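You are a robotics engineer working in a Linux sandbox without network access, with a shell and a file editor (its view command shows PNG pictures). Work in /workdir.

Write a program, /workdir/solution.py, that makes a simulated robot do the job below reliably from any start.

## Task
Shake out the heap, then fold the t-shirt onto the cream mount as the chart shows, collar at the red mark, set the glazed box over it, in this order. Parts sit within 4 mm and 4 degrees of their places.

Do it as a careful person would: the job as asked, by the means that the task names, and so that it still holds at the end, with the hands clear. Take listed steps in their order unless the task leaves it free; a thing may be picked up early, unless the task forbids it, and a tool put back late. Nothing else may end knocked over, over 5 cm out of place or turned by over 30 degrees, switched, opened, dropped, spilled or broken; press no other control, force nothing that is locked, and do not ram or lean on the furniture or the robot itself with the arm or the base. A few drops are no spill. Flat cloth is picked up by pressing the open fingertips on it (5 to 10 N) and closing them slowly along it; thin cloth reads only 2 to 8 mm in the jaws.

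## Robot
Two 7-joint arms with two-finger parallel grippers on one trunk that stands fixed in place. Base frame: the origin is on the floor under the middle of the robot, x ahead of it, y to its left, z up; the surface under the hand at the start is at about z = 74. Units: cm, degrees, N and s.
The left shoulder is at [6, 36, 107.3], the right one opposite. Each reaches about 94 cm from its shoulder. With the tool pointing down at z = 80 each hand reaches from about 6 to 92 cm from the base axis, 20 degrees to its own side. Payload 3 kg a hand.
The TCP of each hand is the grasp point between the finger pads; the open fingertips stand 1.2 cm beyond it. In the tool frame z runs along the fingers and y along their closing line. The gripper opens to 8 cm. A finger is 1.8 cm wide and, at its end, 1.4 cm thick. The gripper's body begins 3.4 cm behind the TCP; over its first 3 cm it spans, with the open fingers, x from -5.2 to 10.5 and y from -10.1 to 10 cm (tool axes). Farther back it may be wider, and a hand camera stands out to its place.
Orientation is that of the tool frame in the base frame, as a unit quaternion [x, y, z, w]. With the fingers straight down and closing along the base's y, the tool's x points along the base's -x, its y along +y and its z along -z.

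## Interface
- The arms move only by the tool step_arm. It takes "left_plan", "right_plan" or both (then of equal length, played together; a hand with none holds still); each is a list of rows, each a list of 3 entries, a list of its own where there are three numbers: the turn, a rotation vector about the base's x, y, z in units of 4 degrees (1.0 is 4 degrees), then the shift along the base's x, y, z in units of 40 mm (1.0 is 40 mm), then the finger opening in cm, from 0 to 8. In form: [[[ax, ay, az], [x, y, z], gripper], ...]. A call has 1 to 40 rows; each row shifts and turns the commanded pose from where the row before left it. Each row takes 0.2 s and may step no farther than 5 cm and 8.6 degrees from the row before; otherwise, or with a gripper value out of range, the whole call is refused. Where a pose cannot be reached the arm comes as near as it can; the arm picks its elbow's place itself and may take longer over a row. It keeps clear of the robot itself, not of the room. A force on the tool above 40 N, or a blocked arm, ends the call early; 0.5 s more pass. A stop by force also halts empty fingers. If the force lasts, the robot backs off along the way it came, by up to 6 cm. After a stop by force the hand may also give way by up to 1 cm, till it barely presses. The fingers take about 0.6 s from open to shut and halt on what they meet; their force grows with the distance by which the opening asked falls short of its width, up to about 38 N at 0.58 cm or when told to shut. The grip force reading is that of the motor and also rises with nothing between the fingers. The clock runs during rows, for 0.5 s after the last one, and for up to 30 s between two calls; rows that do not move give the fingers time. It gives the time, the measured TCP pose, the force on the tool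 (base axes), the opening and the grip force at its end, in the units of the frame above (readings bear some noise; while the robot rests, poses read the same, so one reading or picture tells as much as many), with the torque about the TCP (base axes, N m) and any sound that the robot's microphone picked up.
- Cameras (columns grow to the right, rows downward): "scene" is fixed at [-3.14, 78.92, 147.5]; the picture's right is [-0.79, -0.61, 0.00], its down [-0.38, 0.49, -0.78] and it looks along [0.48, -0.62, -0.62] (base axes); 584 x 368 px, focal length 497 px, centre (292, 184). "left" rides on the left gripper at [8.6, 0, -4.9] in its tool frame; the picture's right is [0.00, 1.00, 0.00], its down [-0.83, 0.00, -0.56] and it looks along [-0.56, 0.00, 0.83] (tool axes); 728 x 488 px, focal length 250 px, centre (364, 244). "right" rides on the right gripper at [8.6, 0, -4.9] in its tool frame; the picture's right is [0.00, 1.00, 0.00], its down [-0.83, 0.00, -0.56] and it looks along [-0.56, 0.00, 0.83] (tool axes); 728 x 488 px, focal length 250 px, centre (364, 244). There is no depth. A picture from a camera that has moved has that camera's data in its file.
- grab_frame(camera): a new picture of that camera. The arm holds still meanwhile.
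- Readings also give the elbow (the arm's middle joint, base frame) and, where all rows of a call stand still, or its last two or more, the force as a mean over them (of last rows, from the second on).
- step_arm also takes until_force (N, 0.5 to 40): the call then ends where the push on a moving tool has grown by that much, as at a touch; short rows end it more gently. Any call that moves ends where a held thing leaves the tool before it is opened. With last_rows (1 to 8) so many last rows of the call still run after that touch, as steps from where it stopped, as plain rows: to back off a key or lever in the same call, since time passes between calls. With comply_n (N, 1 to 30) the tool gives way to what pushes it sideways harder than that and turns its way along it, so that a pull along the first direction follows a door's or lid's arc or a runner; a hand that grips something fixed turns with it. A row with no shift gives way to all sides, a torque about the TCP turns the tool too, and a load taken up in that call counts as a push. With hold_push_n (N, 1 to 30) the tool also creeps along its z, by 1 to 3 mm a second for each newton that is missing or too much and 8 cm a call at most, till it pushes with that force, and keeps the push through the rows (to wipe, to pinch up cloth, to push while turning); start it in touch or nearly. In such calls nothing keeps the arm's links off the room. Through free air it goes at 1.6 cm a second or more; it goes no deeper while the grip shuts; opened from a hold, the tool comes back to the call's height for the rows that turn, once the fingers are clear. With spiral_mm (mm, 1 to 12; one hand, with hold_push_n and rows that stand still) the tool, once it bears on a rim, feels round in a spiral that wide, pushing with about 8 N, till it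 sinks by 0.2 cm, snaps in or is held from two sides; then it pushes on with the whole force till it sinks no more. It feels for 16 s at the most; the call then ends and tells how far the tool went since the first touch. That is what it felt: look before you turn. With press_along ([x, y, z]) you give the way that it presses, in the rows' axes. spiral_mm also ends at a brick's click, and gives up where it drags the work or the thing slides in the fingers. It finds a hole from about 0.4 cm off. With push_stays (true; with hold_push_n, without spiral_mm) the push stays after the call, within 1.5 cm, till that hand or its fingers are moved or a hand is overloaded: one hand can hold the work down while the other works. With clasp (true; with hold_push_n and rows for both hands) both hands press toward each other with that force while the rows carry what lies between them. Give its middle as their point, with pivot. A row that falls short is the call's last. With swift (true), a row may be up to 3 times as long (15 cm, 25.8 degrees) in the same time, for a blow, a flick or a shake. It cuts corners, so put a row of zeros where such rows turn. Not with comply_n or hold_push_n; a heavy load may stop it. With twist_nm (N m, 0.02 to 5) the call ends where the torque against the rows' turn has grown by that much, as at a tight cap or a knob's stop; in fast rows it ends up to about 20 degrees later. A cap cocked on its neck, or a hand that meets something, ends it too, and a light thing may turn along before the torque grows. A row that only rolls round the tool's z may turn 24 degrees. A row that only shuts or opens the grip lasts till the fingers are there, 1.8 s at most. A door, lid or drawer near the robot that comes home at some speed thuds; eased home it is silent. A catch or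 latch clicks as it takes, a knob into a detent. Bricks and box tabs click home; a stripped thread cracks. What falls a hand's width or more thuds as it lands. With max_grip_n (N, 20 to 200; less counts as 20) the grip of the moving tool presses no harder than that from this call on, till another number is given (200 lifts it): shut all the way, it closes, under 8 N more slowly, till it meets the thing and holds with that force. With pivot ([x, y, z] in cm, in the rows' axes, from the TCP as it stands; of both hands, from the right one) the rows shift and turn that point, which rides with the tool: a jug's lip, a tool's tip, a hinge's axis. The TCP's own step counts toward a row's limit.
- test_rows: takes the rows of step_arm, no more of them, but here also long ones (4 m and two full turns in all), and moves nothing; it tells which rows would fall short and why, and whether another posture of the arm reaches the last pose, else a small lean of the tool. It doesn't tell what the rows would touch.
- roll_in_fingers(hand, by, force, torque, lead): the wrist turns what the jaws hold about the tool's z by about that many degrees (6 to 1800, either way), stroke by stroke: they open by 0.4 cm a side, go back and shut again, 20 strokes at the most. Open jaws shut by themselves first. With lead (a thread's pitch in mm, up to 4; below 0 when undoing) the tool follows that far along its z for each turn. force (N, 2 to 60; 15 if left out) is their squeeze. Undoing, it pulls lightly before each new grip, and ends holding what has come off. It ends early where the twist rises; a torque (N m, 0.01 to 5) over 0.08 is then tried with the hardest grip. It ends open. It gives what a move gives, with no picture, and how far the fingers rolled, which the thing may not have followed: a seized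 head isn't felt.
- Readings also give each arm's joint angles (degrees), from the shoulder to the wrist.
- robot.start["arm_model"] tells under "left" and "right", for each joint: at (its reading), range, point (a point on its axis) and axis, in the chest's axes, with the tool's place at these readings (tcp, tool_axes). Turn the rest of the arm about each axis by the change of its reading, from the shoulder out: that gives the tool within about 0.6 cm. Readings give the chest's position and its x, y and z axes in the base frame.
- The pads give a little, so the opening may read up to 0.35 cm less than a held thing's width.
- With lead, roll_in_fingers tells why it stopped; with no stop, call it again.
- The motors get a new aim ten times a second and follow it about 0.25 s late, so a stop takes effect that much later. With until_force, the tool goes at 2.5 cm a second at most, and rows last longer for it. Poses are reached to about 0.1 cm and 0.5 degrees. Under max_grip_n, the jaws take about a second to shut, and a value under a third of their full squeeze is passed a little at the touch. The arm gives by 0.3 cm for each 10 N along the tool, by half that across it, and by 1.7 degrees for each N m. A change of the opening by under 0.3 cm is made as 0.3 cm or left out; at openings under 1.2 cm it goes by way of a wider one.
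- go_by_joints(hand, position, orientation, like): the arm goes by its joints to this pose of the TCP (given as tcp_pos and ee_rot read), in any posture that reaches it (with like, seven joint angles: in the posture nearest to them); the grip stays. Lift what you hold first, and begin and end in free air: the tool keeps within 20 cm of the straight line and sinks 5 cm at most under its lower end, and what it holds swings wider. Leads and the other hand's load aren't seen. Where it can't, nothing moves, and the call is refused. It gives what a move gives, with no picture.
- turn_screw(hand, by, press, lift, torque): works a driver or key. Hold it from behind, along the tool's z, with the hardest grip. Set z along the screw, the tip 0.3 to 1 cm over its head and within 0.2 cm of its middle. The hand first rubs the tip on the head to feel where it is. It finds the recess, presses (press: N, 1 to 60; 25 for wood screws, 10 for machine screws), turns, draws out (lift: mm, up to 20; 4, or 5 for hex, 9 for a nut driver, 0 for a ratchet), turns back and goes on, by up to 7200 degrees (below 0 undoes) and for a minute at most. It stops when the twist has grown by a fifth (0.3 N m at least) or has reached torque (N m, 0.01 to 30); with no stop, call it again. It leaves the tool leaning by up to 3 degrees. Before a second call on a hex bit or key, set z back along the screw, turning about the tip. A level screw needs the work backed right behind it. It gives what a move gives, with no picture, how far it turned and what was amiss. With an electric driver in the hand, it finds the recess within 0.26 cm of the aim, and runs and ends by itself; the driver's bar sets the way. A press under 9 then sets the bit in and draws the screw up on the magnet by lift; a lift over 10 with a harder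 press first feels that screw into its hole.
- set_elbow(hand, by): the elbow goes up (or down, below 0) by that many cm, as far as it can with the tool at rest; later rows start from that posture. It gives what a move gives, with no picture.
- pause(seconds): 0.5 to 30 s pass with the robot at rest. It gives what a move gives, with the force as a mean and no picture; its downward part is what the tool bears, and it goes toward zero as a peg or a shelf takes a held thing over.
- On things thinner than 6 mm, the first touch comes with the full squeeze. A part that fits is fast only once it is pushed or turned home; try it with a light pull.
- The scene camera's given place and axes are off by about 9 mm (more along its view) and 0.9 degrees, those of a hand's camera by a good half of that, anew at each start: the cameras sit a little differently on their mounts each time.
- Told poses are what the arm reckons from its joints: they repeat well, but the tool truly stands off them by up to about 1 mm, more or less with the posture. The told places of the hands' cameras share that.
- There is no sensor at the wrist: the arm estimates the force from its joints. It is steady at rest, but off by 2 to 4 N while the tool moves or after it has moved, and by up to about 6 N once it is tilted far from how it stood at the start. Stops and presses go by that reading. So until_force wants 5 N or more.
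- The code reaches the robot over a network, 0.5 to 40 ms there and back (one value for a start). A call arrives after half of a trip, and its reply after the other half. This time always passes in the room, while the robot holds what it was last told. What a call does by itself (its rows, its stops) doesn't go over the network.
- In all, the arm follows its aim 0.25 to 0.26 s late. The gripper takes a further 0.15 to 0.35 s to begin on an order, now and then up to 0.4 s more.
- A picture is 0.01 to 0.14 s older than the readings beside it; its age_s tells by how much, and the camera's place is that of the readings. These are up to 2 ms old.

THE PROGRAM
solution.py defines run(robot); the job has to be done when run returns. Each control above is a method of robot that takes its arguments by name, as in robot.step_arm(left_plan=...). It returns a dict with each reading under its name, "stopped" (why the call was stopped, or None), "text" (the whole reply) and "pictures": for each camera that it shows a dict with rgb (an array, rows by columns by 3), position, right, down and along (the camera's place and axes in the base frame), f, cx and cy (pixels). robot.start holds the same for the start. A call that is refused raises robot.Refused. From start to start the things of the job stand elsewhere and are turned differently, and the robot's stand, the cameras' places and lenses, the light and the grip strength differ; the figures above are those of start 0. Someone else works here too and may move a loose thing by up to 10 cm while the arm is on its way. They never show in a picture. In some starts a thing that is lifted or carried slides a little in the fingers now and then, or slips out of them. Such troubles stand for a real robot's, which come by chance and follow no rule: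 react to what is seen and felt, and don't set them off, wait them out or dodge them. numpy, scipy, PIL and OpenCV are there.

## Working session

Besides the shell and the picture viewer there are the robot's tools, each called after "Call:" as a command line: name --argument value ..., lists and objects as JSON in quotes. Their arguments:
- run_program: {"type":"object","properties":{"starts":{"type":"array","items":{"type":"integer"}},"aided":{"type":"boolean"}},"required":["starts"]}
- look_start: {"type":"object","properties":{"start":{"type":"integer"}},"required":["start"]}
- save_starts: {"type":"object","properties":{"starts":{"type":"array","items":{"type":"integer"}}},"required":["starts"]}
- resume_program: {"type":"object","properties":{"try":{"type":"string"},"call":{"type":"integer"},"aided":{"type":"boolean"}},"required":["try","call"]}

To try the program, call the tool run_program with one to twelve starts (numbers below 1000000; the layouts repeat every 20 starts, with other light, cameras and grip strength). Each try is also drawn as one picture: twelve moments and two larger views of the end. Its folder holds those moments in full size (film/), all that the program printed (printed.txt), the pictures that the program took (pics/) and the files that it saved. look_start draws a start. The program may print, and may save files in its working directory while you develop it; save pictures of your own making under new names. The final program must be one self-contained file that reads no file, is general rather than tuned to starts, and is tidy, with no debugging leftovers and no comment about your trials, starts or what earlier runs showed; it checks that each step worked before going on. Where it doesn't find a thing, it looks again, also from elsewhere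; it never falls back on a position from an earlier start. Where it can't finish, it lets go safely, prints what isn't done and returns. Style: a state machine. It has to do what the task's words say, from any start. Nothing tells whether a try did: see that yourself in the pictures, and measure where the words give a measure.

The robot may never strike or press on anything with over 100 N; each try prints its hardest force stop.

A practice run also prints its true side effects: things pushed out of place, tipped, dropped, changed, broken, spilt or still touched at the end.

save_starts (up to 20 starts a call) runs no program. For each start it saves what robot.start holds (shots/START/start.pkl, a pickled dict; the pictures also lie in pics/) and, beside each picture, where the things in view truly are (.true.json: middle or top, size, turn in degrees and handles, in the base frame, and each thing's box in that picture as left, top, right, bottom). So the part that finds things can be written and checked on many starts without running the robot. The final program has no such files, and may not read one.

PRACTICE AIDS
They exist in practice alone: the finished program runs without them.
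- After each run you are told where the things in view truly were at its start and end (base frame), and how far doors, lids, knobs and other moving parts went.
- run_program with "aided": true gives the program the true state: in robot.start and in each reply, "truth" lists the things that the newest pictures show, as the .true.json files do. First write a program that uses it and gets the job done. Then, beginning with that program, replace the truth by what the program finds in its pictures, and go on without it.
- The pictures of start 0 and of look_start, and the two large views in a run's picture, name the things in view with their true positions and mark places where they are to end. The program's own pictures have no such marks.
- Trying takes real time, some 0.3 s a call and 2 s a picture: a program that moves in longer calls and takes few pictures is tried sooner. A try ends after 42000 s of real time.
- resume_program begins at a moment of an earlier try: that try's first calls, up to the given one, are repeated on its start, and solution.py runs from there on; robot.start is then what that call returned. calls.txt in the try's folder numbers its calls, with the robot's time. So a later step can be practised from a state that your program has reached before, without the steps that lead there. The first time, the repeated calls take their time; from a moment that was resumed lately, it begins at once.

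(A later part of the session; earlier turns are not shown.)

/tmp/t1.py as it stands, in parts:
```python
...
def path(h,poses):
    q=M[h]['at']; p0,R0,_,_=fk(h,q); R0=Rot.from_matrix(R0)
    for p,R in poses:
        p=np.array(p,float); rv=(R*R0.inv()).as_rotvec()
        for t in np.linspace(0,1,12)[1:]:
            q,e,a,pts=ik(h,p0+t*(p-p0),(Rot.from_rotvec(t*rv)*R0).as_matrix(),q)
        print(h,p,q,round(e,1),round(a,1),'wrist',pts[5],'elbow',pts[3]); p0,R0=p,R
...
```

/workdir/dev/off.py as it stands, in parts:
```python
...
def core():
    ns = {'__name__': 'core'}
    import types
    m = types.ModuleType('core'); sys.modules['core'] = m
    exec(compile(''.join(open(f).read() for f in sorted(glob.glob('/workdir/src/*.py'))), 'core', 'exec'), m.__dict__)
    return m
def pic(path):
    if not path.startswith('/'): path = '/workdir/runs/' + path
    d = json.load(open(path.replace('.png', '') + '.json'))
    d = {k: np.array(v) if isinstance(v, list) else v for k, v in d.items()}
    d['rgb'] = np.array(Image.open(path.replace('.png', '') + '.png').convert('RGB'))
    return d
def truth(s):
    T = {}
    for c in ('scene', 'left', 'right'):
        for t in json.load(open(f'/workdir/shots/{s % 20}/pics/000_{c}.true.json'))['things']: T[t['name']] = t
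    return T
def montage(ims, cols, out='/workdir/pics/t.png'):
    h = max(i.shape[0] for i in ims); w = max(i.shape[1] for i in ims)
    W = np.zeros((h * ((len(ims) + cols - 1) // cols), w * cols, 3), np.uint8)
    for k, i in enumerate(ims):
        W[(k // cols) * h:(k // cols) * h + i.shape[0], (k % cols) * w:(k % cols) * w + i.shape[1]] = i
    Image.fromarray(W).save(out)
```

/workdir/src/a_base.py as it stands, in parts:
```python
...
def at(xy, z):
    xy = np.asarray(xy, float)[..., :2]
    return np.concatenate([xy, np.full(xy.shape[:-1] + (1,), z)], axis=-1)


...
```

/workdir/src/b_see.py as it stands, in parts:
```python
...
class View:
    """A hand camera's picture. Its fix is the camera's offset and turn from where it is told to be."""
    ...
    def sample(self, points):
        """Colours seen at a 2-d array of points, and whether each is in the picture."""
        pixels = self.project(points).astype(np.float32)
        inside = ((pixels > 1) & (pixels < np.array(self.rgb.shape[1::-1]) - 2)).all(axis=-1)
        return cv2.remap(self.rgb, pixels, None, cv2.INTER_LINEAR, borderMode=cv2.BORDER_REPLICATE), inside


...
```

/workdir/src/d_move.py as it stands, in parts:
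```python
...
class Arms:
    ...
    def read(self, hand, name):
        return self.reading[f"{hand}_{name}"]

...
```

```bash
cd /workdir; cat src/d_move.py src/e_job.py
```

```text
# ---------------------------------------------------------------- motion

def pose(xy, z, yaw, pitch=0.0, roll=0.0):
    return np.array([xy[0], xy[1], z, yaw, pitch, roll], float)


def moved(start, x=0.0, y=0.0, z=0.0):
    return start + [x, y, z, 0, 0, 0]


def camera_over(xy, z, yaw=0.0, pitch=22.0):
    """The pose that puts a hand's camera at this place, with the fingers out of its view of what is below."""
    return pose(xy, z, yaw, pitch) - np.append(tool(yaw, pitch).apply([8.6, 0, -4.9]), [0, 0, 0])


class Arms:
    """Queues rows for both hands and plays them. A pose is x, y, z, yaw, pitch and roll."""

    def __init__(self, robot):
        self.robot, self.reading = robot, robot.start
        self.pose = {hand: np.zeros(6) for hand in HANDS}
        self.gap = {hand: min(8.0, self.read(hand, "finger_gap")) for hand in HANDS}
        self.forget()

    def read(self, hand, name):
        return self.reading[f"{hand}_{name}"]

    def forget(self):
        """Drops the queued rows and goes on from where the hands are."""
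        self.rows, self.used = [], set()
        for hand in HANDS:
            yaw, roll, pitch = (Rot.from_quat(self.read(hand, "ee_rot")) * tool().inv()).as_euler("ZXY", degrees=True)
            self.pose[hand] = np.array([*self.read(hand, "tcp_pos"), wrap(yaw, near=self.pose[hand][3]), pitch, roll])

    def row(self, poses, gap=None):
        entry = {}
        for hand in HANDS:
            old, new = self.pose[hand], poses.get(hand, self.pose[hand])
            if gap is not None and hand in poses:
                self.gap[hand] = float(gap)
            turn = (tool(*new[3:]) * tool(*old[3:]).inv()).as_rotvec(degrees=True)
            entry[hand] = [(turn / 4).tolist(), ((new[:3] - old[:3]) / 4).tolist(), self.gap[hand]]
            self.pose[hand] = new
        self.rows.append(entry)
        self.used |= set(poses)
        return self

    def line(self, poses, gap=None, step=7.0, turn=16.0):
        starts = {hand: self.pose[hand] for hand in poses}
        changes = {hand: poses[hand] - starts[hand] for hand in poses}
        rows = max(math.ceil(max(norm(c[:3]) / step, norm(c[3:]) / turn, 0.5)) for c in changes.values())
        for share in np.arange(1, rows + 1) / rows:
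            self.row({hand: starts[hand] + share * changes[hand] for hand in poses}, gap)
        return self

    def shift(self, hands, gap=None, step=7.0, **by):
        return self.line({hand: moved(self.pose[hand], **by) for hand in hands}, gap, step)

    def still(self, hands, gap=None, rows=1):
        for _ in range(rows):
            self.row({hand: self.pose[hand] for hand in hands}, gap)
        return self

    def plans(self, rows):
        return {f"{hand}_plan": [row[hand] for row in rows] for hand in self.used}

    def reachable(self):
        return "fall short" not in self.robot.test_rows(**self.plans(self.rows[:40]))["text"]

    def play(self, **options):
        """Runs the queued rows; raises Trouble where they are stopped or the hands don't arrive."""
        goals = {hand: self.pose[hand] for hand in self.used}
        self.send(options)
        if not options and self.missed(goals):
            self.line(goals, step=3.0, turn=6.0).send({})
            if self.missed(goals):
                raise Trouble("a hand did not reach its place")

    def missed(self, goals):
        return any(norm((self.pose[h] - goal)[:3]) > 1.2 or norm((self.pose[h] - goal)[3:]) > 5 for h, goal in goals.items())

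    def send(self, options):
        try:
            for first in range(0, len(self.rows), 40):
                plans = self.plans(self.rows[first:first + 40])
                swift = any(norm(turn) > 2.14 or norm(shift) > 1.24 for plan in plans.values() for turn, shift, _ in plan)
                self.reading = self.robot.step_arm(**plans, **options, **({"swift": True} if swift else {}))
                if self.reading["stopped"]:
                    raise Trouble(self.reading["stopped"])
        except self.robot.Refused as refusal:
            raise Trouble(str(refusal)) from refusal
        finally:
            self.forget()


# ---------------------------------------------------------------- the job

class Job:
    """Each state is a method that does one step, checks it and returns the next state."""

    def __init__(self, robot):
        self.robot, self.arms = robot, Arms(robot)
        self.fix = {hand: np.zeros(6) for hand in HANDS}

    # ---- looking

    def view(self, hand):
        return View(self.robot.grab_frame(camera=hand)["pictures"][hand], self.fix[hand])

    def travel(self, poses, gap=None):
        """Queues a way to these poses that stays above what stands on the table."""
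        arms, safe = self.arms, TABLE + 13
        low = [hand for hand in poses if arms.pose[hand][2] < safe - 1]
        if low:
            arms.line({hand: moved(arms.pose[hand], z=safe - arms.pose[hand][2]) for hand in low}, step=4.5)
        arms.line({hand: moved(p, z=max(0.0, safe - p[2])) for hand, p in poses.items()}, gap)
        if any(p[2] < safe for p in poses.values()):
            arms.line(poses, step=4.5)
        return arms

    def look(self, hand, where, **others):
        self.travel({hand: where, **others}, gap=8).still([hand]).play()
        return self.view(hand)

    def find(self, hand, finder, near, height, name):
        """Looks for a rectangle from above a place, then from round about it."""
        for offset in ((0, 0), (6, 14), (6, -14), (-8, 0)):
            rect = finder(self.look(hand, camera_over(np.add(near, offset), height)))
            if rect:
                return rect
        raise Trouble(f"the {name} is not to be seen")

    def calibrate(self, hand, rect):
        """Learns how the hand's camera sits from three sides of a rectangle; returns that and the views."""
        views = [self.look(hand, camera_over(rect.centre, rect.z + height, -SIDE[hand] * yaw))
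                 for yaw, height in ((170, 31), (85, 24), (0, 31))]
        rects = [fit_rect(view, rect) for view in views]
        found = all(rects) and fit_camera(views, rects)
        if not found:
            raise Trouble(f"the {hand} camera's views do not agree")
        self.fix[hand] = found[0]
        return found[1], views

    # ---- the box

    def grip_wall(self, hand, box, normal, yaw):
        """Takes the rim in the middle of the wall that faces this way; returns the box as last seen."""
        arms = self.arms

        def grip(seen, lift, pitch=0.0):
            facing = wrap(seen.yaw, 90, normal)
            depth = np.abs(seen.axes @ heading(facing)) @ seen.size / 2 - BOX_WALL / 2
            return pose(seen.centre + depth * heading(facing), seen.z + 0.15 + lift, wrap(facing + 90, 180, yaw), pitch)

        self.travel({hand: grip(box, 5, 34)}, gap=4).still([hand]).play()
        box = fit_rect(self.view(hand), box, sides=2)
        if not box:
            raise Trouble("the box is no longer where it was seen")
        arms.line({hand: grip(box, 3)}).still([hand]).play()
        arms.line({hand: grip(box, 0)}, step=0.8).still([hand]).still([hand], gap=0).play()
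        if abs(arms.read(hand, "finger_gap") - BOX_WALL) > 0.4:
            raise Trouble("the rim is not between the fingers")
        return box

    def slide_box(self, hand, box, route):
        """Slides the gripped box through (centre, turn from its first yaw) waypoints."""
        start, arm = self.arms.pose[hand], self.arms.pose[hand][:2] - box.centre
        here = np.append(box.centre, 0.0)
        for centre, turn in route:
            there = np.append(centre, turn)
            rows = math.ceil(max(norm((there - here)[:2]) / 2.5, abs(there[2] - here[2]) / 7, 0.5))
            for x, y, angle in np.linspace(here, there, rows + 1)[1:]:
                self.arms.row({hand: pose([x, y] + norm(arm) * heading(angle_of(arm) + angle), start[2], start[3] + angle)})
            here = there
        self.arms.play()
        if self.arms.read(hand, "finger_gap") < 0.6:
            raise Trouble("the box slipped from the fingers")
        return replace(box, centre=here[:2], yaw=box.yaw + here[2])

    def leave_box(self, hand):
        self.arms.still([hand], gap=3.5).shift([hand], z=5, step=2.5).play()

    def survey(self):
        self.travel({"left": camera_over((45, 50), TABLE + 44), "right": camera_over((45, -10), TABLE + 44)}, gap=8).play()
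        self.mount, _ = self.calibrate("left", self.find("left", find_mount, (45, 50), TABLE + 44, "mount"))
        self.box, views = self.calibrate("right", self.find("right", find_box, (45, -10), TABLE + 44, "box"))
        self.front, self.right, self.back = table_edges(views)
        self.middle = max(self.right + 25, min(4.0, self.mount.centre[1] - 45))
        return self.park_box

    def park_box(self):
        """Slides the box into the far right corner, which frees the table for the shirt."""
        spot = np.array([self.back - BOX_SIZE[1] / 2 - 1.5, self.right + 8.5])
        box = self.find("right", find_box, self.box.centre, TABLE + 38, "box")
        if norm(box.centre - spot) > 4:
            turn = wrap(90 - box.yaw, 180)
            box = self.grip_wall("right", box, 180 - turn, 90 - turn)
            route = [(spot, turn)]
            if box.centre[0] < spot[0] - 15:
                bay = np.array([self.front + 15.5, self.right + 11])
                route = [(bay, 0), (bay, turn), ((bay[0], spot[1]), turn), *route]
            else:
                route = [((box.centre[0], spot[1]), turn), *route]
            box = self.slide_box("right", box, route)
            self.leave_box("right")
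        view = self.look("right", camera_over((self.front + 22, self.middle - 10), TABLE + 42, pitch=10))
        self.box = fit_rect(view, box, sides=2)
        if not self.box:
            self.box = box
            raise Trouble("the box is not in the corner")
        self.far = free_depth(view, self.front, self.right + 3, self.middle + 28)
        return self.shake_out

    def fetch_box(self):
        """Slides the box out of its corner to where the left hand can take its long wall."""
        box = self.find("right", find_box, (min(self.box.centre[0], self.front + 36), self.box.centre[1]), TABLE + 40, "box")
        if box.centre[0] > self.front + 22:
            normal = wrap(box.yaw, 90, 180)
            turn = wrap(-box.yaw, 180, -45)
            box = self.grip_wall("right", box, normal, 90)
            bay = np.array([self.front + 15.5, self.right + 11])
            box = self.slide_box("right", box, [((bay[0], box.centre[1]), 0), (bay, 0), (bay, turn), (bay + [1, 12], turn)])
            self.leave_box("right")
        self.box = box
        return self.set_box

    def tilted(self, foot, z, yaw, angle):
        """The left hand's pose when the box stands on its right lower edge, whose middle is at foot."""
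        offset = (about(UP, yaw) * about([1, 0, 0], angle)).apply([0, BOX_SIZE[1] - BOX_WALL / 2, BOX_HEIGHT + 0.15])
        return {"left": pose(foot + offset[:2], z + offset[2], yaw, 0, angle)}

    def set_box(self):
        """The rim gives too little hold to carry the box level: it is tipped up, carried hanging and tipped down."""
        arms, steep = self.arms, 70
        self.travel({"right": pose((self.front + 8, self.right - 12), TABLE + 30, 20)}).play()
        mount = self.mount = self.find("left", find_mount, self.mount.centre, TABLE + 31, "mount")
        box = self.find("left", find_box, self.box.centre, TABLE + 38, "box")
        box = self.grip_wall("left", box, wrap(box.yaw, 180) + 90, 0)
        yaw = wrap(mount.yaw, 180)
        across = heading(yaw + 90)
        beside = mount.centre - 27 * across - 4 * heading(yaw)
        self.slide_box("left", box, [(beside, wrap(yaw - box.yaw, 180))])
        foot, seat = beside - across * BOX_SIZE[1] / 2, mount.centre - across * BOX_SIZE[1] / 2
        for angle in (1.5, 4, 8, *range(13, steep, 6), steep):
            arms.row(self.tilted(foot, TABLE - 0.15 * min(1, angle / 8), yaw, angle))
        arms.play()
        arms.line(self.tilted(foot, BACK_TOP + 1, yaw, steep), step=0.7)
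        arms.line(self.tilted(seat + 0.3 * across, BACK_TOP + 1, yaw, steep), step=2.0).play()
        for angle in (*range(steep, 10, -4), 8, 6):
            height, inward = np.interp(angle, [25, 58, steep], [-0.2, 0, 0.7]), np.interp(angle, [10, 30], [0, 0.3])
            arms.row(self.tilted(seat + inward * across, BACK_TOP + height, yaw, angle))
        arms.play()
        self.seat_box(seat, yaw)
        return self.check_box

    def seat_box(self, seat, yaw):
        """Stirs the slightly tipped box in a shrinking spiral, so that it drops round the mount, and lowers it."""
        arms = self.arms
        for share in np.linspace(0, 1, 20):
            arms.row(self.tilted(seat + (0.5 - 0.35 * share) * heading(-90 + 855 * share), BACK_TOP - 0.2, yaw, 6))
        for angle in (6, 4.5, 3, 2, 1, 0.4, 0.4):
            arms.row(self.tilted(seat, BACK_TOP - 0.2 * angle / 6, yaw, angle))
        arms.play()
        self.leave_box("left")
        self.box = Rect(seat + heading(yaw + 90) * BOX_SIZE[1] / 2, yaw, BOX_SIZE, BACK_TOP + BOX_HEIGHT)

    def check_box(self):
        views = [self.look("left", camera_over(self.box.centre + offset, self.box.z + 24)) for offset in ((-4, 8), (4, 0), (-4, -8))]
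        self.box, heights = rim_heights(views, self.box)
        print("   seated?", self.box.centre.round(2), round(self.box.yaw, 2), heights.round(2))
        return None
```

```bash
cd /workdir; cat dev/hooks.py dev/exp_b2.py dev/off.py dev/mk.sh dev/pick.py dev/m.py
```

```text
# ================================================================ development hooks
import os, re, time
START = int(re.search(r"start(\d+)", os.getcwd()).group(1)) if "start" in os.getcwd() else -1
T0 = time.time()
TRUTH = {}


def truth(name):
    return next((t for n, t in TRUTH.items() if name in n), None)


def say(job, *a):
    print("t=%.1f w=%d" % (job.arms.reading["time"], time.time() - T0), *a, flush=True)


def hands_line(arms, hands=HANDS):
    return " | ".join("%s %s F%s g%.2f/%.0f" % (h[0], np.round(arms.pose[h], 1).tolist(), arms.read(h, "contact_force"), arms.read(h, "finger_gap"), arms.read(h, "finger_force")) for h in HANDS if h in hands)


class Spy:
    def __init__(self, robot):
        self.robot, self.start, self.Refused, self.calls = robot, robot.start, robot.Refused, 0
        self.log = open("log.txt", "w")
        for t in robot.start.get("truth") or []:
            TRUTH[t["name"]] = t

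    def __getattr__(self, name):
        def call(**kw):
            self.calls += 1
            r = getattr(self.robot, name)(**kw)
            for t in r.get("truth") or []:
                TRUTH[t["name"]] = t
            if name == "grab_frame":
                self.log.write("%d frame %s %s\n" % (self.calls, kw["camera"], [{k: v for k, v in t.items() if k in ("centre", "yaw", "tilt", "own_corners", "neck", "lies_open", "top_z", "corners")} for t in r.get("truth") or [] if "chart" not in t["name"] and "tray" not in t["name"] and "back" not in t["name"]]))
            elif name == "test_rows":
                self.log.write("%d test %s\n" % (self.calls, r["text"][:300]))
            else:
                notes = [l for l in r["text"].split("\n") if not re.match(r"(time|left_|right_|chest)", l)]
                self.log.write("%d t=%.1f w=%d n=%d %s %s %s\n" % (self.calls, r["time"], time.time() - T0, len(kw.get("left_plan") or kw.get("right_plan") or []), [k for k in kw if "plan" not in k], " | ".join("%s %s F%s M%s g%.2f/%.0f J%s" % (h[0], r[h + "_tcp_pos"], r[h + "_contact_force"], r[h + "_moment"], r[h + "_finger_gap"], r[h + "_finger_force"], np.round(r[h + "_joint angles"]).astype(int).tolist()) for h in HANDS if h + "_plan" in kw), notes or ""))
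            self.log.flush()
            return r
        return call


class Dev(Job):
    def shake_out(self):
        say(self, "fix", self.fix["left"].round(2), self.fix["right"].round(2))
        say(self, "mount err", (self.mount.centre - truth("cream")["centre"][:2]).round(2), round(self.mount.yaw, 2), "box err", (self.box.centre - truth("glazed")["centre"][:2]).round(2), truth("glazed")["yaw"])
        m = np.array(truth("cream")["centre"])
        say(self, "table", self.front - m[0], self.right - m[1], self.back - m[0], "far", round(self.far - m[0], 1), "true", truth("chart")["centre"][0] - 9.65 - m[0], "box", (self.box.centre - m[:2]).round(1))
        a, hc = self.arms, truth("shirt")["centre"]
        if START < 30:
            for pitch, sep in ((-15, 13), (-15, 11), (-8, 11), (0, 13)):
                try:
                    self.travel({h: pose((self.front + 3, 4 + SIDE[h] * 12), 88, -90 * SIDE[h], pitch) for h in HANDS}, gap=4)
                    a.line({h: pose((self.front + 3, 4 + SIDE[h] * sep / 2), 88, -90 * SIDE[h], pitch) for h in HANDS}, step=1.0).play()
                    say(self, "close", pitch, sep, hands_line(a)); self.robot.grab_frame(camera="scene")
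                except Trouble as e:
                    say(self, "close", pitch, sep, e)
            self.travel({"right": pose((40, -20), 105, 0)}).play()
        self.travel({"left": pose(hc, 90, 0)}, gap=6).line({"left": pose(hc, 77.5, 0)}, step=4).still(["left"], gap=0)
        a.line({"left": pose(hc, 108, 0)}).line({"left": pose(m[:2] + (0, 5), 108, 0)}).line({"left": pose(m[:2] + (28, 8), 105, 0)}).line({"left": pose(m[:2] + (28, 8), 87, 0)}).still(["left"], gap=6)
        a.line({"left": pose(m[:2] + (10, 0), 108, 0)}).play()
        return self.fetch_box


def run(robot):
    job = Dev(Spy(robot))
    state = job.survey
    while state:
        try:
            name, state = state.__name__, state()
            say(job, name, "done")
        except Trouble as e:
            say(job, "TROUBLE", state.__name__, e, hands_line(job.arms))
            job.view("left"); job.view("right")
            return
"""offline helpers"""
import sys, json, glob, os, time
import numpy as np, cv2
from PIL import Image
def core():
    ns = {'__name__': 'core'}
    import types
    m = types.ModuleType('core'); sys.modules['core'] = m
    exec(compile(''.join(open(f).read() for f in sorted(glob.glob('/workdir/src/*.py'))), 'core', 'exec'), m.__dict__)
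    return m
def pic(path):
    if not path.startswith('/'): path = '/workdir/runs/' + path
    d = json.load(open(path.replace('.png', '') + '.json'))
    d = {k: np.array(v) if isinstance(v, list) else v for k, v in d.items()}
    d['rgb'] = np.array(Image.open(path.replace('.png', '') + '.png').convert('RGB'))
    return d
def truth(s):
    T = {}
    for c in ('scene', 'left', 'right'):
        for t in json.load(open(f'/workdir/shots/{s % 20}/pics/000_{c}.true.json'))['things']: T[t['name']] = t
    return T
def montage(ims, cols, out='/workdir/pics/t.png'):
    h = max(i.shape[0] for i in ims); w = max(i.shape[1] for i in ims)
    W = np.zeros((h * ((len(ims) + cols - 1) // cols), w * cols, 3), np.uint8)
    for k, i in enumerate(ims):
        W[(k // cols) * h:(k // cols) * h + i.shape[0], (k % cols) * w:(k % cols) * w + i.shape[1]] = i
    Image.fromarray(W).save(out)
#!/bin/bash
cd /workdir; cat src/*.py dev/hooks.py dev/$1 > solution.py; python3 -m pyflakes solution.py 2>/dev/null; python3 -c "import ast;ast.parse(open('solution.py').read())"; date
#!/usr/bin/env python3
"""pick.py cols scale run:pic ... -> pics/t.png"""
import sys, glob, os
from PIL import Image, ImageDraw
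cols, sc = int(sys.argv[1]), float(sys.argv[2])
fs = []
for a in sys.argv[3:]:
    r, ps = a.split(':')
    for p in ps.split(','):
        fs += sorted(glob.glob(f'/workdir/runs/{r}/pics/{p}*.png') + glob.glob(f'/workdir/runs/{r}/{p}*.jpg'))[:1]
w, h = int(728 * sc), int(488 * sc)
W = Image.new('RGB', (w * cols, h * ((len(fs) + cols - 1) // cols)))
for i, f in enumerate(fs):
    im = Image.open(f).convert('RGB')
    if f.endswith(('left.png', 'right.png')): im = im.rotate(180)
    k = min(w / im.width, h / im.height)
    im = im.resize((int(im.width * k), int(im.height * k)), Image.LANCZOS)
    ImageDraw.Draw(im).text((3, 3), f.split('/')[3] + ' ' + os.path.basename(f), fill=(255, 0, 255))
    W.paste(im, ((i % cols) * w, (i // cols) * h))
W.save('/workdir/pics/t.png')
#!/usr/bin/env python3
"""montage: m.py RUNPREFIX [cols] [scale] [filters...]"""
import sys, glob, os
from PIL import Image, ImageDraw
d = sorted(glob.glob(f'/workdir/runs/{sys.argv[1]}*'))[-1]
cols = int(sys.argv[2]) if len(sys.argv) > 2 else 3
sc = float(sys.argv[3]) if len(sys.argv) > 3 else 0.7
fs = sorted(f for f in glob.glob(d + '/pics/*.png') if not os.path.basename(f).startswith('000'))
if len(sys.argv) > 4:
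    a = sys.argv[4:]
    if ':' in a[0]:
        lo, hi = a[0].split(':'); fs = fs[int(lo) if lo else None:int(hi) if hi else None]
    else:
        fs = [f for f in sorted(glob.glob(d + '/pics/*.png') + glob.glob(d + '/*.png')+ glob.glob(d + '/*.jpg')) if any(k in os.path.basename(f) for k in a)]
w, h = int(728 * sc), int(488 * sc)
W = Image.new('RGB', (w * cols, h * ((len(fs) + cols - 1) // cols)))
for i, f in enumerate(fs):
    im = Image.open(f).convert('RGB')
    if 'left' in f or 'right' in f: im = im.rotate(180)
    k = min(w / im.width, h / im.height)
    im = im.resize((int(im.width * k), int(im.height * k)), Image.LANCZOS)
    ImageDraw.Draw(im).text((3, 3), os.path.basename(f), fill=(255, 0, 255))
    W.paste(im, ((i % cols) * w, (i // cols) * h))
W.save('/workdir/pics/t.png'); print(d, len(fs))
```

```bash
cd /workdir; cat dev/exp1.py; cat dev/base.py
```

```text
def drag_box(A, robot, c, yaw, route, after):
    best = None
    for k in range(4):
        n = yaw + 90 * k
        for flip in (0, 180):
            ty = wrap(n + 90 + flip)
            tys = [ty + y - yaw for _, y in route] + [ty]
            cost = max(abs(t - 20) for t in tys) + 0.8 * abs(wrap(n + route[-1][1] - yaw - 180)) * (1 if route[-1][0][0] > 60 else 0) + 0.8 * abs(wrap(n - 180)) * (1 if c[0] > 60 else 0)
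            if best is None or cost < best[0]:
                best = (cost, n, ty, 11.8 if k % 2 == 0 else 10.3)
    _, n, ty, d = best
    g = c + d * heading(n)
    A.to({"right": ((g[0], g[1], 96), tool(ty), 4)}).to({"right": ((g[0], g[1], 83), None, 4)}, step=5).to({"right": ((g[0], g[1], 81.2), None, 4)}, step=0.9).wait(1).to({"right": (None, None, 0)}).play()
    for c2, y2 in route:
        c1, y1 = c, yaw
        k = max(1, math.ceil(np.linalg.norm((c2 - c1)[:2]) / 2.5), math.ceil(abs(y2 - y1) / 7))
        for t in np.arange(1, k + 1) / k:
            a = (y2 - y1) * t
            g = c1 + t * (c2 - c1) + d * heading(n + a)
            A.row({"right": ((g[0], g[1], 81.3), tool(ty + a), 0)})
        n += y2 - y1; ty += y2 - y1; c, yaw = c2, y2
    A.play(); A.rd("box dragged", "right")
    A.to({"right": (None, None, 3)}).to({"right": (A.pos["right"] + [0, 0, 5], None, 3)}, step=3)
    A.to({"right": after}).play()
    box = thing(robot.grab_frame(camera="right"), "glazed")
    if box:
        return np.array(box["centre"]), wrap(box["yaw"] + 90, 180)


def sled(A, robot, m, c, yaw, alpha):
    def pose(pivot, a, yw):
        R = about(UP, yw) * about([1, 0, 0], a)
        return pivot + R.apply([0, 21.2, 7.15]), R * DOWN, 0
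    p0 = c + 10.9 * heading(yaw - 90); p0[2] = 74
    g, q, _ = pose(p0, 0, yaw)
    A.to({"left": (g + [0, 0, 12], q, 4)}).to({"left": (g + [0, 0, 2], q, 4)}, step=4).to({"left": (g, q, 4)}, step=0.7).wait(1).to({"left": (None, None, 0)}).play(); A.rd("sled grip", "left")
    for a in np.linspace(0, alpha, 9)[1:]:
        A.row({"left": pose(p0, a, yaw)})
    A.play(); A.rd("tilted", "left"); print(thing(robot.grab_frame(camera="left"), "glazed"))
    edge = m[1] - 11.1
    p1 = np.array([m[0], edge - 5, 74])
    k = math.ceil(np.linalg.norm(p1 - p0) / 1.6)
    for t in np.arange(1, k + 1) / k:
        A.row({"left": pose(p0 + t * (p1 - p0), alpha, yaw * (1 - t))})
    if not A.play(): return
    A.rd("before ramp", "left"); print(thing(robot.grab_frame(camera="left"), "glazed")); robot.grab_frame(camera="right")
    for y in np.linspace(edge - 5, edge + 0.35, 12)[1:]:
        A.row({"left": pose(np.array([m[0], y, 74 + np.clip(0.9 - (edge - y) * math.tan(math.radians(alpha)), 0, 0.9)]), alpha, 0)})
    if not A.play(): return
    A.rd("on ramp", "left"); print(thing(robot.grab_frame(camera="left"), "glazed")); robot.grab_frame(camera="right")
    for a in list(np.linspace(alpha, 3, 7)[1:]) + [2, 1.2, 0.6, 0]:
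        A.row({"left": pose(np.array([m[0], edge + 0.25, 74.9]), a, 0)})
    if not A.play(): return
    A.rd("lowered", "left"); print(thing(robot.grab_frame(camera="left"), "glazed")); robot.grab_frame(camera="right")
    A.to({"left": (None, None, 3.5)}).to({"left": (A.pos["left"] + [0, 0, 5], None, None)}, step=2.5).to({"left": ((m[0] + 3, m[1], 106), tool(0, 34), 8)}).play()
    print(thing(robot.grab_frame(camera="left"), "glazed"), m)


def to_plane(pic, uv, z):
    uv = np.asarray(uv, float)
    d = np.outer((uv[:, 0] - pic["cx"]) / pic["f"], pic["right"]) + np.outer((uv[:, 1] - pic["cy"]) / pic["f"], pic["down"]) + pic["along"]
    return pic["position"] + d * ((z - pic["position"][2]) / d[:, 2])[:, None]


VARIANTS = {"A": (0, 4.0, 1.5), "B": (90, 5.0, 2.5), "C": (0, 3.0, 3.0), "D": (90, 3.0, 3.0), "E": (90, 7.0, 2.0)}
YAW0 = {"left": -60, "right": 60}


class Cloth:
    def __init__(self, A, robot, m, variant):
        self.A, self.robot, self.m, self.variant = A, robot, m, variant
        self.t0 = time.time()

    def snap(self, *cams):
        T = None
        for c in cams:
            T = thing(self.robot.grab_frame(camera=c), "shirt") or T
        if T:
            self.T = T
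            self.C = np.array(T["own_corners"]); self.neck = np.array(T["neck"]); self.mid = np.array(T["centre"])
            print("   [%d] corners %s neck %s open %s top %s" % (time.time() - self.t0, T["own_corners"], T["neck"], T["lies_open"], T["top_z"]))

    def pinch(self, spots, near=None):
        """spots: hand -> (tip, outward angle, variant)"""
        A = self.A
        goal = {}
        for h, (tip, out, v) in spots.items():
            turn, width, inset = VARIANTS[v]
            p = np.asarray(tip, float) - inset * heading(out)
            goal[h] = (p, tool(wrap(out + 90 + turn, 180, YAW0[h] if near is None else near[h])), width)
        A.to({h: ((p[0], p[1], 84), q, w) for h, (p, q, w) in goal.items()})
        A.to({h: ((p[0], p[1], 77.5), q, w) for h, (p, q, w) in goal.items()}, step=3.5)
        A.to({h: ((p[0], p[1], 76.1), q, w) for h, (p, q, w) in goal.items()}, step=1.5).play()
        A.rd("above", *goal)
        for h in goal: self.robot.grab_frame(camera=h)
        A.to({h: (None, None, None) for h in goal}, rows=3).to({h: (None, None, 0) for h in goal}, rows=5, ramp=True).wait(1)
        try:
            A.play(hold_push_n=7)
        except self.robot.Refused as e:
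            print("refused", e)
            for h, (p, q, w) in goal.items():
                A.gap[h] = w
            for h in goal:
                A.to({h: (None, None, None)}, rows=3).to({h: (None, None, 0)}, rows=5, ramp=True).wait(1).play(hold_push_n=7)
        A.rd("pinched " + "".join(v for _, _, v in spots.values()), *goal)
        self.snap(*goal)
        return all(A.state[h + "_finger_gap"] > 0.05 for h in goal)

    def shake(self, hands):
        A = self.A
        for d in (5, -10, 10, -5):
            A.row({h: (A.pos[h] + [0, 0, d], None, None) for h in hands})
        A.wait(1)

    def look_pose(self, h, y):
        return (np.array([self.m[0] - 4, y, 98]), tool(-90 if h == "left" else 90), 6)

    def trail(self, h, other, y0, low, other_y):
        """h lifts, shakes, and lays the shirt from y0 toward its own side"""
        A = self.A
        x = self.m[0] - 4; sgn = 1 if h == "left" else -1
        q = tool(-90 * sgn)
        A.to({h: (A.pos[h] + [0, 0, 8], None, 0), other: (A.pos[other] + [0, 0, 8 if A.pos[other][2] < 90 else 0], None, None)}, step=4)
        A.to({h: ((x, y0, 123), tool(-90 * sgn, -35), 0), other: self.look_pose(other, y0 - sgn * 30)}, step=7)
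        if not A.play(): return False
        A.rd("hang", h); self.snap(other, "scene")
        self.shake([h])
        if not A.play(): return False
        A.rd("shaken", h); self.snap(other)
        length = A.pos[h][2] - self.C[:, 2].min()
        print("   length", length)
        A.to({h: ((x, y0, 75 + length), None, 0)}, step=6)
        A.to({h: ((x, y0 + sgn * (length - low + 4), 74 + low), q, 0), other: self.look_pose(other, other_y)}, step=6)
        if not A.play(): return False
        A.rd("trailed", h); self.snap(other, h)
        return True

    def far_corner(self, h):
        i = np.argmax(np.linalg.norm(self.C[:, :2] - self.A.pos[h][:2], axis=1))
        return i, self.C[i], angle_of(self.C[i] - self.mid)

    def spread(self, span, drop, yc, x_far):
        A = self.A
        A.to({h: (A.pos[h] + [0, 0, 6], None, 0) for h in HANDS}, step=3)
        pose = lambda x, z, w=span: {h: ((x, yc + s * w / 2, z), tool(-90 * s), 0) for h, s in zip(HANDS, (1, -1))}
        A.to(pose(x_far - 6, 74 + drop + 10), step=7)
        if not A.play(): return False
        A.rd("spread %.1f" % span, *HANDS); self.snap("left", "right", "scene")
        self.shake(HANDS)
        if not A.play(): return False
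        A.rd("shaken", *HANDS); self.snap("scene")
        drop = A.pos["left"][2] - min(self.C[:, 2].min(), self.neck[2]); print("   drop", drop)
        A.to(pose(x_far, 74 + drop + 2), step=5)
        A.to(pose(max(x_far - drop - 1, self.m[0] - 21.5), 77), step=4.5)
        if not A.play(): return False
        A.rd("laid", *HANDS)
        return True

    def let_go(self, hands, yc):
        A = self.A
        A.to({h: (None, None, 3.5) for h in hands})
        A.to({h: (A.pos[h] + [0, 0, 7], None, None) for h in hands}, step=3.5)
        if len(hands) == 2:
            A.to({"left": ((self.m[0] - 6, yc + 14, 106), tool(0, 20), 8), "right": ((self.m[0] - 6, yc - 14, 106), tool(0, 20), 8)})
        else:
            A.to({h: ((self.m[0] - 10, A.pos[h][1], 102), tool(0, 10), 8) for h in hands})
        A.play(); A.rd("let go"); self.snap(*hands)

    def frame(self):
        o = self.C[:2].mean(0); u = self.neck - o; u[2] = 0; L = np.linalg.norm(u); u /= L
        return o, u, np.cross(UP, u), L

    def fold(self, spots, origin, normal, roll, near):
        A = self.A
        if not self.pinch(spots, near): return False
        start = {h: (A.pos[h].copy(), A.rot[h]) for h in spots}
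        axis = np.cross(normal, UP)
        n = max(8, int(max(np.dot(p - origin, normal) for p, _ in start.values()) * 1.0))
        for t in np.arange(1, n + 1) / n:
            g = {}
            for h, (p, q) in start.items():
                r = np.dot(p - origin, normal)
                g[h] = (p + normal * r * (math.cos(math.pi * t) - 1) + UP * (0.8 * r * math.sin(math.pi * t) + (1.2 + roll / 45) * min(1, 3 * t)), about(axis, roll * t) * q, 0)
            A.row(g)
        ok = A.play(); A.rd("folded", *spots); self.snap(*spots, "scene")
        return ok


def run(robot):
    A = Arms(robot)
    s = start_no()
    A.to({"left": ((48, 48, 108), tool(0, 34), 8), "right": ((50, -8, 110), tool(0, 25), 8)}).play()
    box = thing(robot.grab_frame(camera="right"), "glazed")
    r = robot.grab_frame(camera="left")
    m = np.array(thing(r, "cream")["centre"]); heap = thing(r, "shirt")
    c = np.array(box["centre"]); yaw = wrap(box["yaw"] + 90, 180)
    if s in (12, 16, 23):
        hc = heap["centre"]
        A.to({"left": ((hc[0], hc[1], 90), tool(0), 6)}).to({"left": ((hc[0], hc[1], 77.5), None, 6)}, step=4).to({"left": (None, None, 0)})
        A.to({"left": ((hc[0], hc[1], 103), None, 0)}).to({"left": ((m[0] + 27, m[1] + 8, 103), None, 0)}).to({"left": ((m[0] + 27, m[1] + 8, 86), None, 0)}).to({"left": (None, None, 6)})
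        A.to({"left": ((m[0], m[1], 108), None, 6)}).play(); A.rd("heap away"); t0 = time.time()
        for _ in range(4):
            robot.pause(seconds=1); print("pause took", time.time() - t0); t0 = time.time()
        c, yaw = drag_box(A, robot, c, yaw, [(m + [-2, -70, 0], yaw), (m + [-2, -71, 0], 0), (m + [-1, -52, 0], 0)], ((m[0] - 4, m[1] - 72, 100), tool(80, -10), 8))
        sled(A, robot, m, c, yaw, {12: 18, 16: 14, 23: 22}[s])
        return
    v = {0: "B", 1: "B", 6: "B", 8: "E", 2: "E", 9: "A", 11: "C", 4: "D", 13: "A"}[s]
    K = Cloth(A, robot, m, v)
    yc = m[1] - 52 if m[1] < 60 else 10
    drag_box(A, robot, c, yaw, [(m + [-2, -70, 0], yaw), (m + [-2, -71, 0], 0), (m + [-2, -73.5, 0], 0), (m + [27.5, -73.5, 0], 0)], K.look_pose("right", yc - 22))
    K.snap("right", "left")
    x_far = m[0] + 11
    # first pinch
    hc = np.array(heap["centre"])
    if s in (0, 1, 6, 8):
        tip, out = hc, 0
        A.to({"left": ((hc[0], hc[1], 90), tool(-60), 3)}).to({"left": ((hc[0], hc[1], 77.5), None, 3)}, step=4).to({"left": (None, None, 0)}).play(); A.rd("heap", "left")
    else:
        cs = np.array(heap["corners"]); cs = cs[cs[:, 0] < m[0] + 8]
        tip = cs[np.argmax(np.linalg.norm((cs - hc)[:, :2], axis=1))]
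        A.to({"left": ((hc[0], hc[1], 96), None, 5)})
        if not K.pinch({"left": (tip, angle_of(tip - hc), "B")}): return
    if not K.trail("left", "right", yc - 2, 12, yc - 18): return
    i1, tip, out = K.far_corner("left"); print("corner", i1)
    if not K.pinch({"right": (tip, out, v)}):
        A.to({"right": (A.pos["right"] + [0, 0, 3], None, 5)})
        if not K.pinch({"right": (K.C[i1], out, "B")}): return
    A.to({"left": (None, None, 4)})
    if not K.trail("right", "left", yc + 18, 5, yc + 32): return
    i2, tip, out = K.far_corner("right"); print("corner", i2)
    if not K.pinch({"left": (tip, out, v)}):
        A.to({"left": (A.pos["left"] + [0, 0, 3], None, 5)})
        if not K.pinch({"left": (K.C[i2], out, "B")}): return
    span = np.linalg.norm(A.pos["left"] - A.pos["right"]) + 1
    if not K.spread(span, 28, yc, x_far): return
    held = {"right": i1, "left": i2}
    sleeves = [h for h in HANDS if held[h] >= 2]
    if len(sleeves) == 1:
        keep = sleeves[0]; free = "left" if keep == "right" else "right"
        K.let_go([free], yc)
        tip = K.C[5 - held[keep]]
        if not K.pinch({free: (tip, angle_of(tip - K.mid), v)}): return
        span = max(np.linalg.norm(A.pos["left"] - A.pos["right"]), 33)
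        if not K.spread(span, 30, yc, x_far + 1): return
    K.let_go(HANDS, yc)
    if s in (0, 1, 2, 9, 4, 11) or K.T["lies_open"] < 0.8:
        hem = sorted(K.C[:2], key=lambda p: -p[1]); along = angle_of(hem[0] - hem[1])
        up = angle_of(hem[0] + hem[1] - 2 * K.mid)
        if not K.pinch({"left": (hem[0], up + wrap(along - up) / 2, v), "right": (hem[1], up + wrap(along + 180 - up) / 2, v)}, {"left": -45, "right": 45}): return
        span = max(np.linalg.norm(A.pos["left"] - A.pos["right"]), 21)
        if not K.spread(span, 36, yc, x_far + 2): return
        K.let_go(HANDS, yc)
    if K.T["lies_open"] < 0.7: return
    roll = 35 if s in (0, 2, 4, 6, 1) else 0
    o, u, w, L = K.frame()
    for side in (1, -1):
        n = w * np.sign(w[1]) * side
        hem = max(K.C[:2], key=lambda p: np.dot(p - o, n)); sl = max(K.C[2:], key=lambda p: np.dot(p - o, n))
        pts = sorted([hem + 2.5 * u, sl - 2.5 * u - 1.0 * n], key=lambda p: -p[0])
        own, other = ("left", "right") if side == 1 else ("right", "left")
        fv = "C" if v in "CD" or s == 1 else "A"
        if not K.fold({own: (pts[0], angle_of(n), fv), other: (pts[1], angle_of(n), fv)}, o + 7.3 * n, n, roll, {"left": 0, "right": 0}): return
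        K.let_go(HANDS, yc)
    # far end toward the robot
    n = u * np.sign(u[0]); mid = o + u * L / 2; wl = w * np.sign(w[1])
    end = mid + n * (L / 2 - (1.0 if u[0] > 0 else 0))
    if not K.fold({"left": (end + 6 * wl, angle_of(n), fv), "right": (end - 6 * wl, angle_of(n), fv)}, mid, n, roll, {"left": -90, "right": 90}): return
    K.let_go(HANDS, yc)
import math, time, os
import numpy as np
import cv2
from scipy.spatial.transform import Rotation as Rot

HANDS = ("left", "right")
DOWN = Rot.from_quat([0, 1, 0, 0])
UP = np.array([0.0, 0.0, 1.0])


def about(axis, angle):
    return Rot.from_rotvec(np.asarray(axis, float) / np.linalg.norm(axis) * angle, degrees=True)


def tool(yaw=0.0, pitch=0.0, roll=0.0):
    """Fingers down; pitch > 0 swings the tips toward the camera's side, roll > 0 toward +y; then yaw."""
    return Rot.from_euler("ZXY", [yaw, roll, pitch], degrees=True) * DOWN


def heading(angle):
    return np.array([math.cos(math.radians(angle)), math.sin(math.radians(angle)), 0.0])


def angle_of(v):
    return math.degrees(math.atan2(v[1], v[0]))


def wrap(angle, period=360.0, near=0.0):
    return (angle - near + period / 2) % period - period / 2 + near


class Arms:
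    """Queues rows for both hands and plays them."""

    def __init__(self, robot):
        self.robot = robot
        self.state = robot.start
        self.pos, self.rot = {}, {}
        self.gap = {h: robot.start[h + "_finger_gap"] if robot.start[h + "_finger_gap"] > 2.5 else 0.0 for h in HANDS}
        self.rows = {h: [] for h in HANDS}
        self.used = set()
        self.sync(True)

    def sync(self, always):
        for h in HANDS:
            p, q = np.array(self.state[h + "_tcp_pos"], float), Rot.from_quat(self.state[h + "_ee_rot"])
            if always or np.linalg.norm(p - self.pos[h]) > 0.5 or (q * self.rot[h].inv()).magnitude() > 0.04:
                self.pos[h], self.rot[h] = p, q

    def row(self, goals):
        for h in HANDS:
            p, q, g = goals.get(h, (None, None, None))
            p = self.pos[h] if p is None else np.asarray(p, float)
            q = self.rot[h] if q is None else q
            g = self.gap[h] if g is None else float(g)
            self.rows[h].append([((q * self.rot[h].inv()).as_rotvec(degrees=True) / 4).tolist(), ((p - self.pos[h]) / 4).tolist(), min(g, 8.0)])
            self.pos[h], self.rot[h], self.gap[h] = p, q, g
        self.used |= set(goals)
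        return self

    def to(self, goals, step=9.0, turn=18.0, rows=1, ramp=False):
        legs = {}
        for h, (p, q, g) in goals.items():
            shift = np.zeros(3) if p is None else np.asarray(p, float) - self.pos[h]
            spin = np.zeros(3) if q is None else (q * self.rot[h].inv()).as_rotvec(degrees=True)
            rows = max(rows, math.ceil(np.linalg.norm(shift) / step - 1e-6), math.ceil(np.linalg.norm(spin) / turn - 1e-6))
            legs[h] = (self.pos[h], shift, self.rot[h], spin, self.gap[h], self.gap[h] if g is None else g)
        for t in np.arange(1, rows + 1) / rows:
            self.row({h: (p + t * shift, Rot.from_rotvec(t * spin, degrees=True) * q, g0 + t * (g1 - g0) if ramp else g1)
                      for h, (p, shift, q, spin, g0, g1) in legs.items()})
        return self

    def wait(self, rows):
        for _ in range(rows):
            self.row({})
        return self

    def play(self, **options):
        rows, used = self.rows, self.used
        self.rows, self.used = {h: [] for h in HANDS}, set()
        total = len(rows["left"])
        for i in range(0, total, 40):
            part = {h + "_plan": rows[h][i:i + 40] for h in used}
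            swift = any(np.linalg.norm(r[0]) > 2.14 or np.linalg.norm(r[1]) > 1.245 for v in part.values() for r in v)
            self.state = self.robot.step_arm(**part, **options, **({"swift": True} if swift else {}))
            if self.state["stopped"]:
                print("   stopped:", self.state["stopped"])
                for h in HANDS:
                    self.gap[h] = 0.0 if self.state[h + "_finger_gap"] < 1.5 else self.state[h + "_finger_gap"]
                break
        if not self.state["stopped"] and "hold_push_n" not in options:
            for h in used:
                e = np.linalg.norm(np.array(self.state[h + "_tcp_pos"]) - self.pos[h]); a = np.degrees((Rot.from_quat(self.state[h + "_ee_rot"]) * self.rot[h].inv()).magnitude())
                if e > 0.5 or a > 2.3:
                    print("   OFF", h, round(e, 2), round(a, 1), self.pos[h].round(1), self.state[h + "_joint angles"], self.state["text"][:200].split("time:")[0])
        self.sync(bool(self.state["stopped"]) or "hold_push_n" in options)
        return not self.state["stopped"]

    def rd(self, tag, *hands):
        r = self.state
        print("t=%.1f %s" % (r["time"], tag), *["| %s %s F %s gap %.2f grip %.0f" % (h[0], r[h + "_tcp_pos"], r[h + "_contact_force"], r[h + "_finger_gap"], r[h + "_finger_force"]) for h in hands])


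def thing(r, name):
    for t in r.get("truth") or []:
        if name in t["name"]:
            return t


def start_no():
    import re
    m = re.search(r"start(\d+)", os.getcwd())
    return int(m.group(1)) if m else -1
```

View /workdir/start0/pics/000_scene.png

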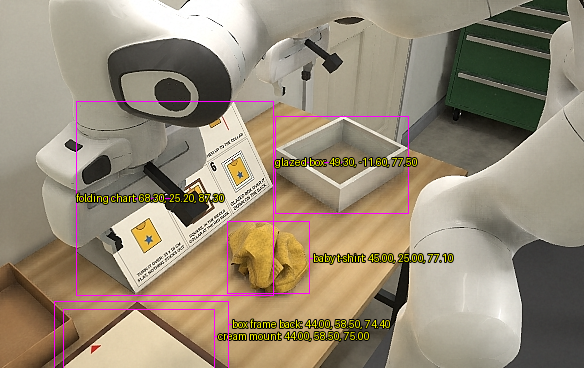

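```bash
cd /workdir; ls runs/006_start0/pics | head -30; ls runs/006_start12/pics | grep png; cat > /tmp/a.py <<'E'
import sys; sys.path.insert(0,'/workdir/dev')
from off import *
C=core()
ims=[]
for s in (0,1,2,4):
    p=pic(f'006_start{s}/pics/002_right'); v=C.View(p,np.zeros(6))
    g=C.FINE
    col,ins=v.sample(C.at(g.points,74.0))
    im=(col*ins[...,None]).clip(0,255).astype(np.uint8)
    m=truth(s)['cream mount']['centre'] if 'centre' in truth(s)['cream mount'] else truth(s)['cream mount']['middle']
    for dy,c in ((-83,(255,0,0)),(-90,(0,255,0))):
        j=int((m[1]+dy+45)/0.2); im[:,j]=c
    ims.append(im[::-1,::-1][:, 300:])
montage(ims,2)
E
python3 /tmp/a.py
```

```text
000_left.json
000_left.png
000_right.json
000_right.png
000_scene.json
000_scene.png
002_right.json
002_right.png
003_left.json
003_left.png
008_right.json
008_right.png
009_right.json
009_right.png
010_left.json
010_left.png
014_right.json
014_right.png
015_scene.json
015_scene.png
017_right.json
017_right.png
019_right.json
019_right.png
020_left.json
020_left.png
023_right.json
023_right.png
025_right.json
025_right.png
000_left.png
000_right.png
000_scene.png
002_right.png
003_left.png
015_right.png
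019_left.png
```

View /workdir/pics/t.png

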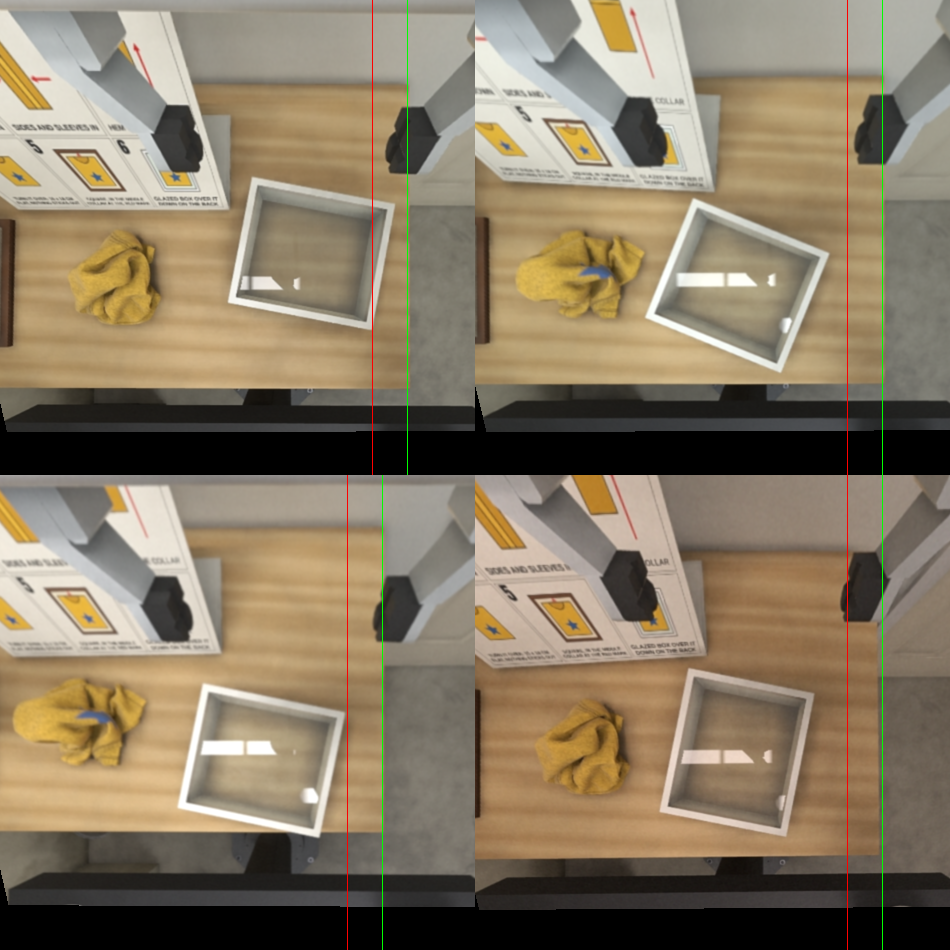

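```bash
cd /workdir; python3 - <<'E'
s=open('src/e_job.py').read()
s=s.replace("self.right + 8.5])","self.right + 12])")
s=s.replace("""                bay = np.array([self.front + 15.5, self.right + 11])
                route = [(bay, 0), (bay, turn), ((bay[0], spot[1]), turn), *route]""","""                bay = (self.front + 15.5, spot[1])
                route = [(bay, 0), (bay, turn), *route]""")
s=s.replace("bay = np.array([self.front + 15.5, self.right + 11])","bay = np.array([self.front + 15.5, self.right + 13])")
s=s.replace("self.middle = max(self.right + 25, min(4.0, self.mount.centre[1] - 45))","self.middle = max(self.right + 25, min(2.0, self.mount.centre[1] - 45))")
open('src/e_job.py','w').write(s)
E
dev/mk.sh exp_b2.py; python3 - <<'E'
import sys; sys.path.insert(0,'/workdir/dev')
from off import *
for s in range(20):
    T=truth(s); m=np.array(T['cream mount']['centre']); b=T.get('glazed box'); c=T['folding chart']
    print(s,m[:2],T['cream mount'].get('yaw'), (np.array(b['centre'])-m)[:2].round(1) if b else None,b and b['yaw'],(np.array(c['centre'])-m)[:2].round(1),c['yaw'], (np.array(T['baby t-shirt']['centre'])-m)[:2].round(1))
E
```

```text
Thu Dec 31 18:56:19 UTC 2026
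0 [44.  58.5] -90.0 [  5.3 -70.1] -11.0 [ 24.3 -33.3] -90.0 [  1.  -33.5]
1 [44.  58.5] -90.0 [ -0.9 -61.8] -22.0 [ 28.2 -36.2] -93.0 [  0.9 -32.5]
2 [49.  63.5] -90.0 [ -6.2 -66.6] -12.0 [ 24.3 -36.7] -89.0 [  0.9 -32.5]
3 [44.  58.5] -90.0 [ -0.3 -58. ] -110.0 [ 27.1 -37.5] -91.0 [  1.  -33.5]
4 [44.  58.5] -90.0 [ -0.2 -62.7] 78.0 [ 27.5 -34.6] -87.0 [  1.  -33.5]
5 [44.  58.5] -90.0 [ -1.  -70.8] 70.0 [ 27.6 -34.2] -86.0 [  0.9 -32.5]Traceback (most recent call last):
  File "<stdin>", line 4, in <module>
KeyError: 'folding chart'
```

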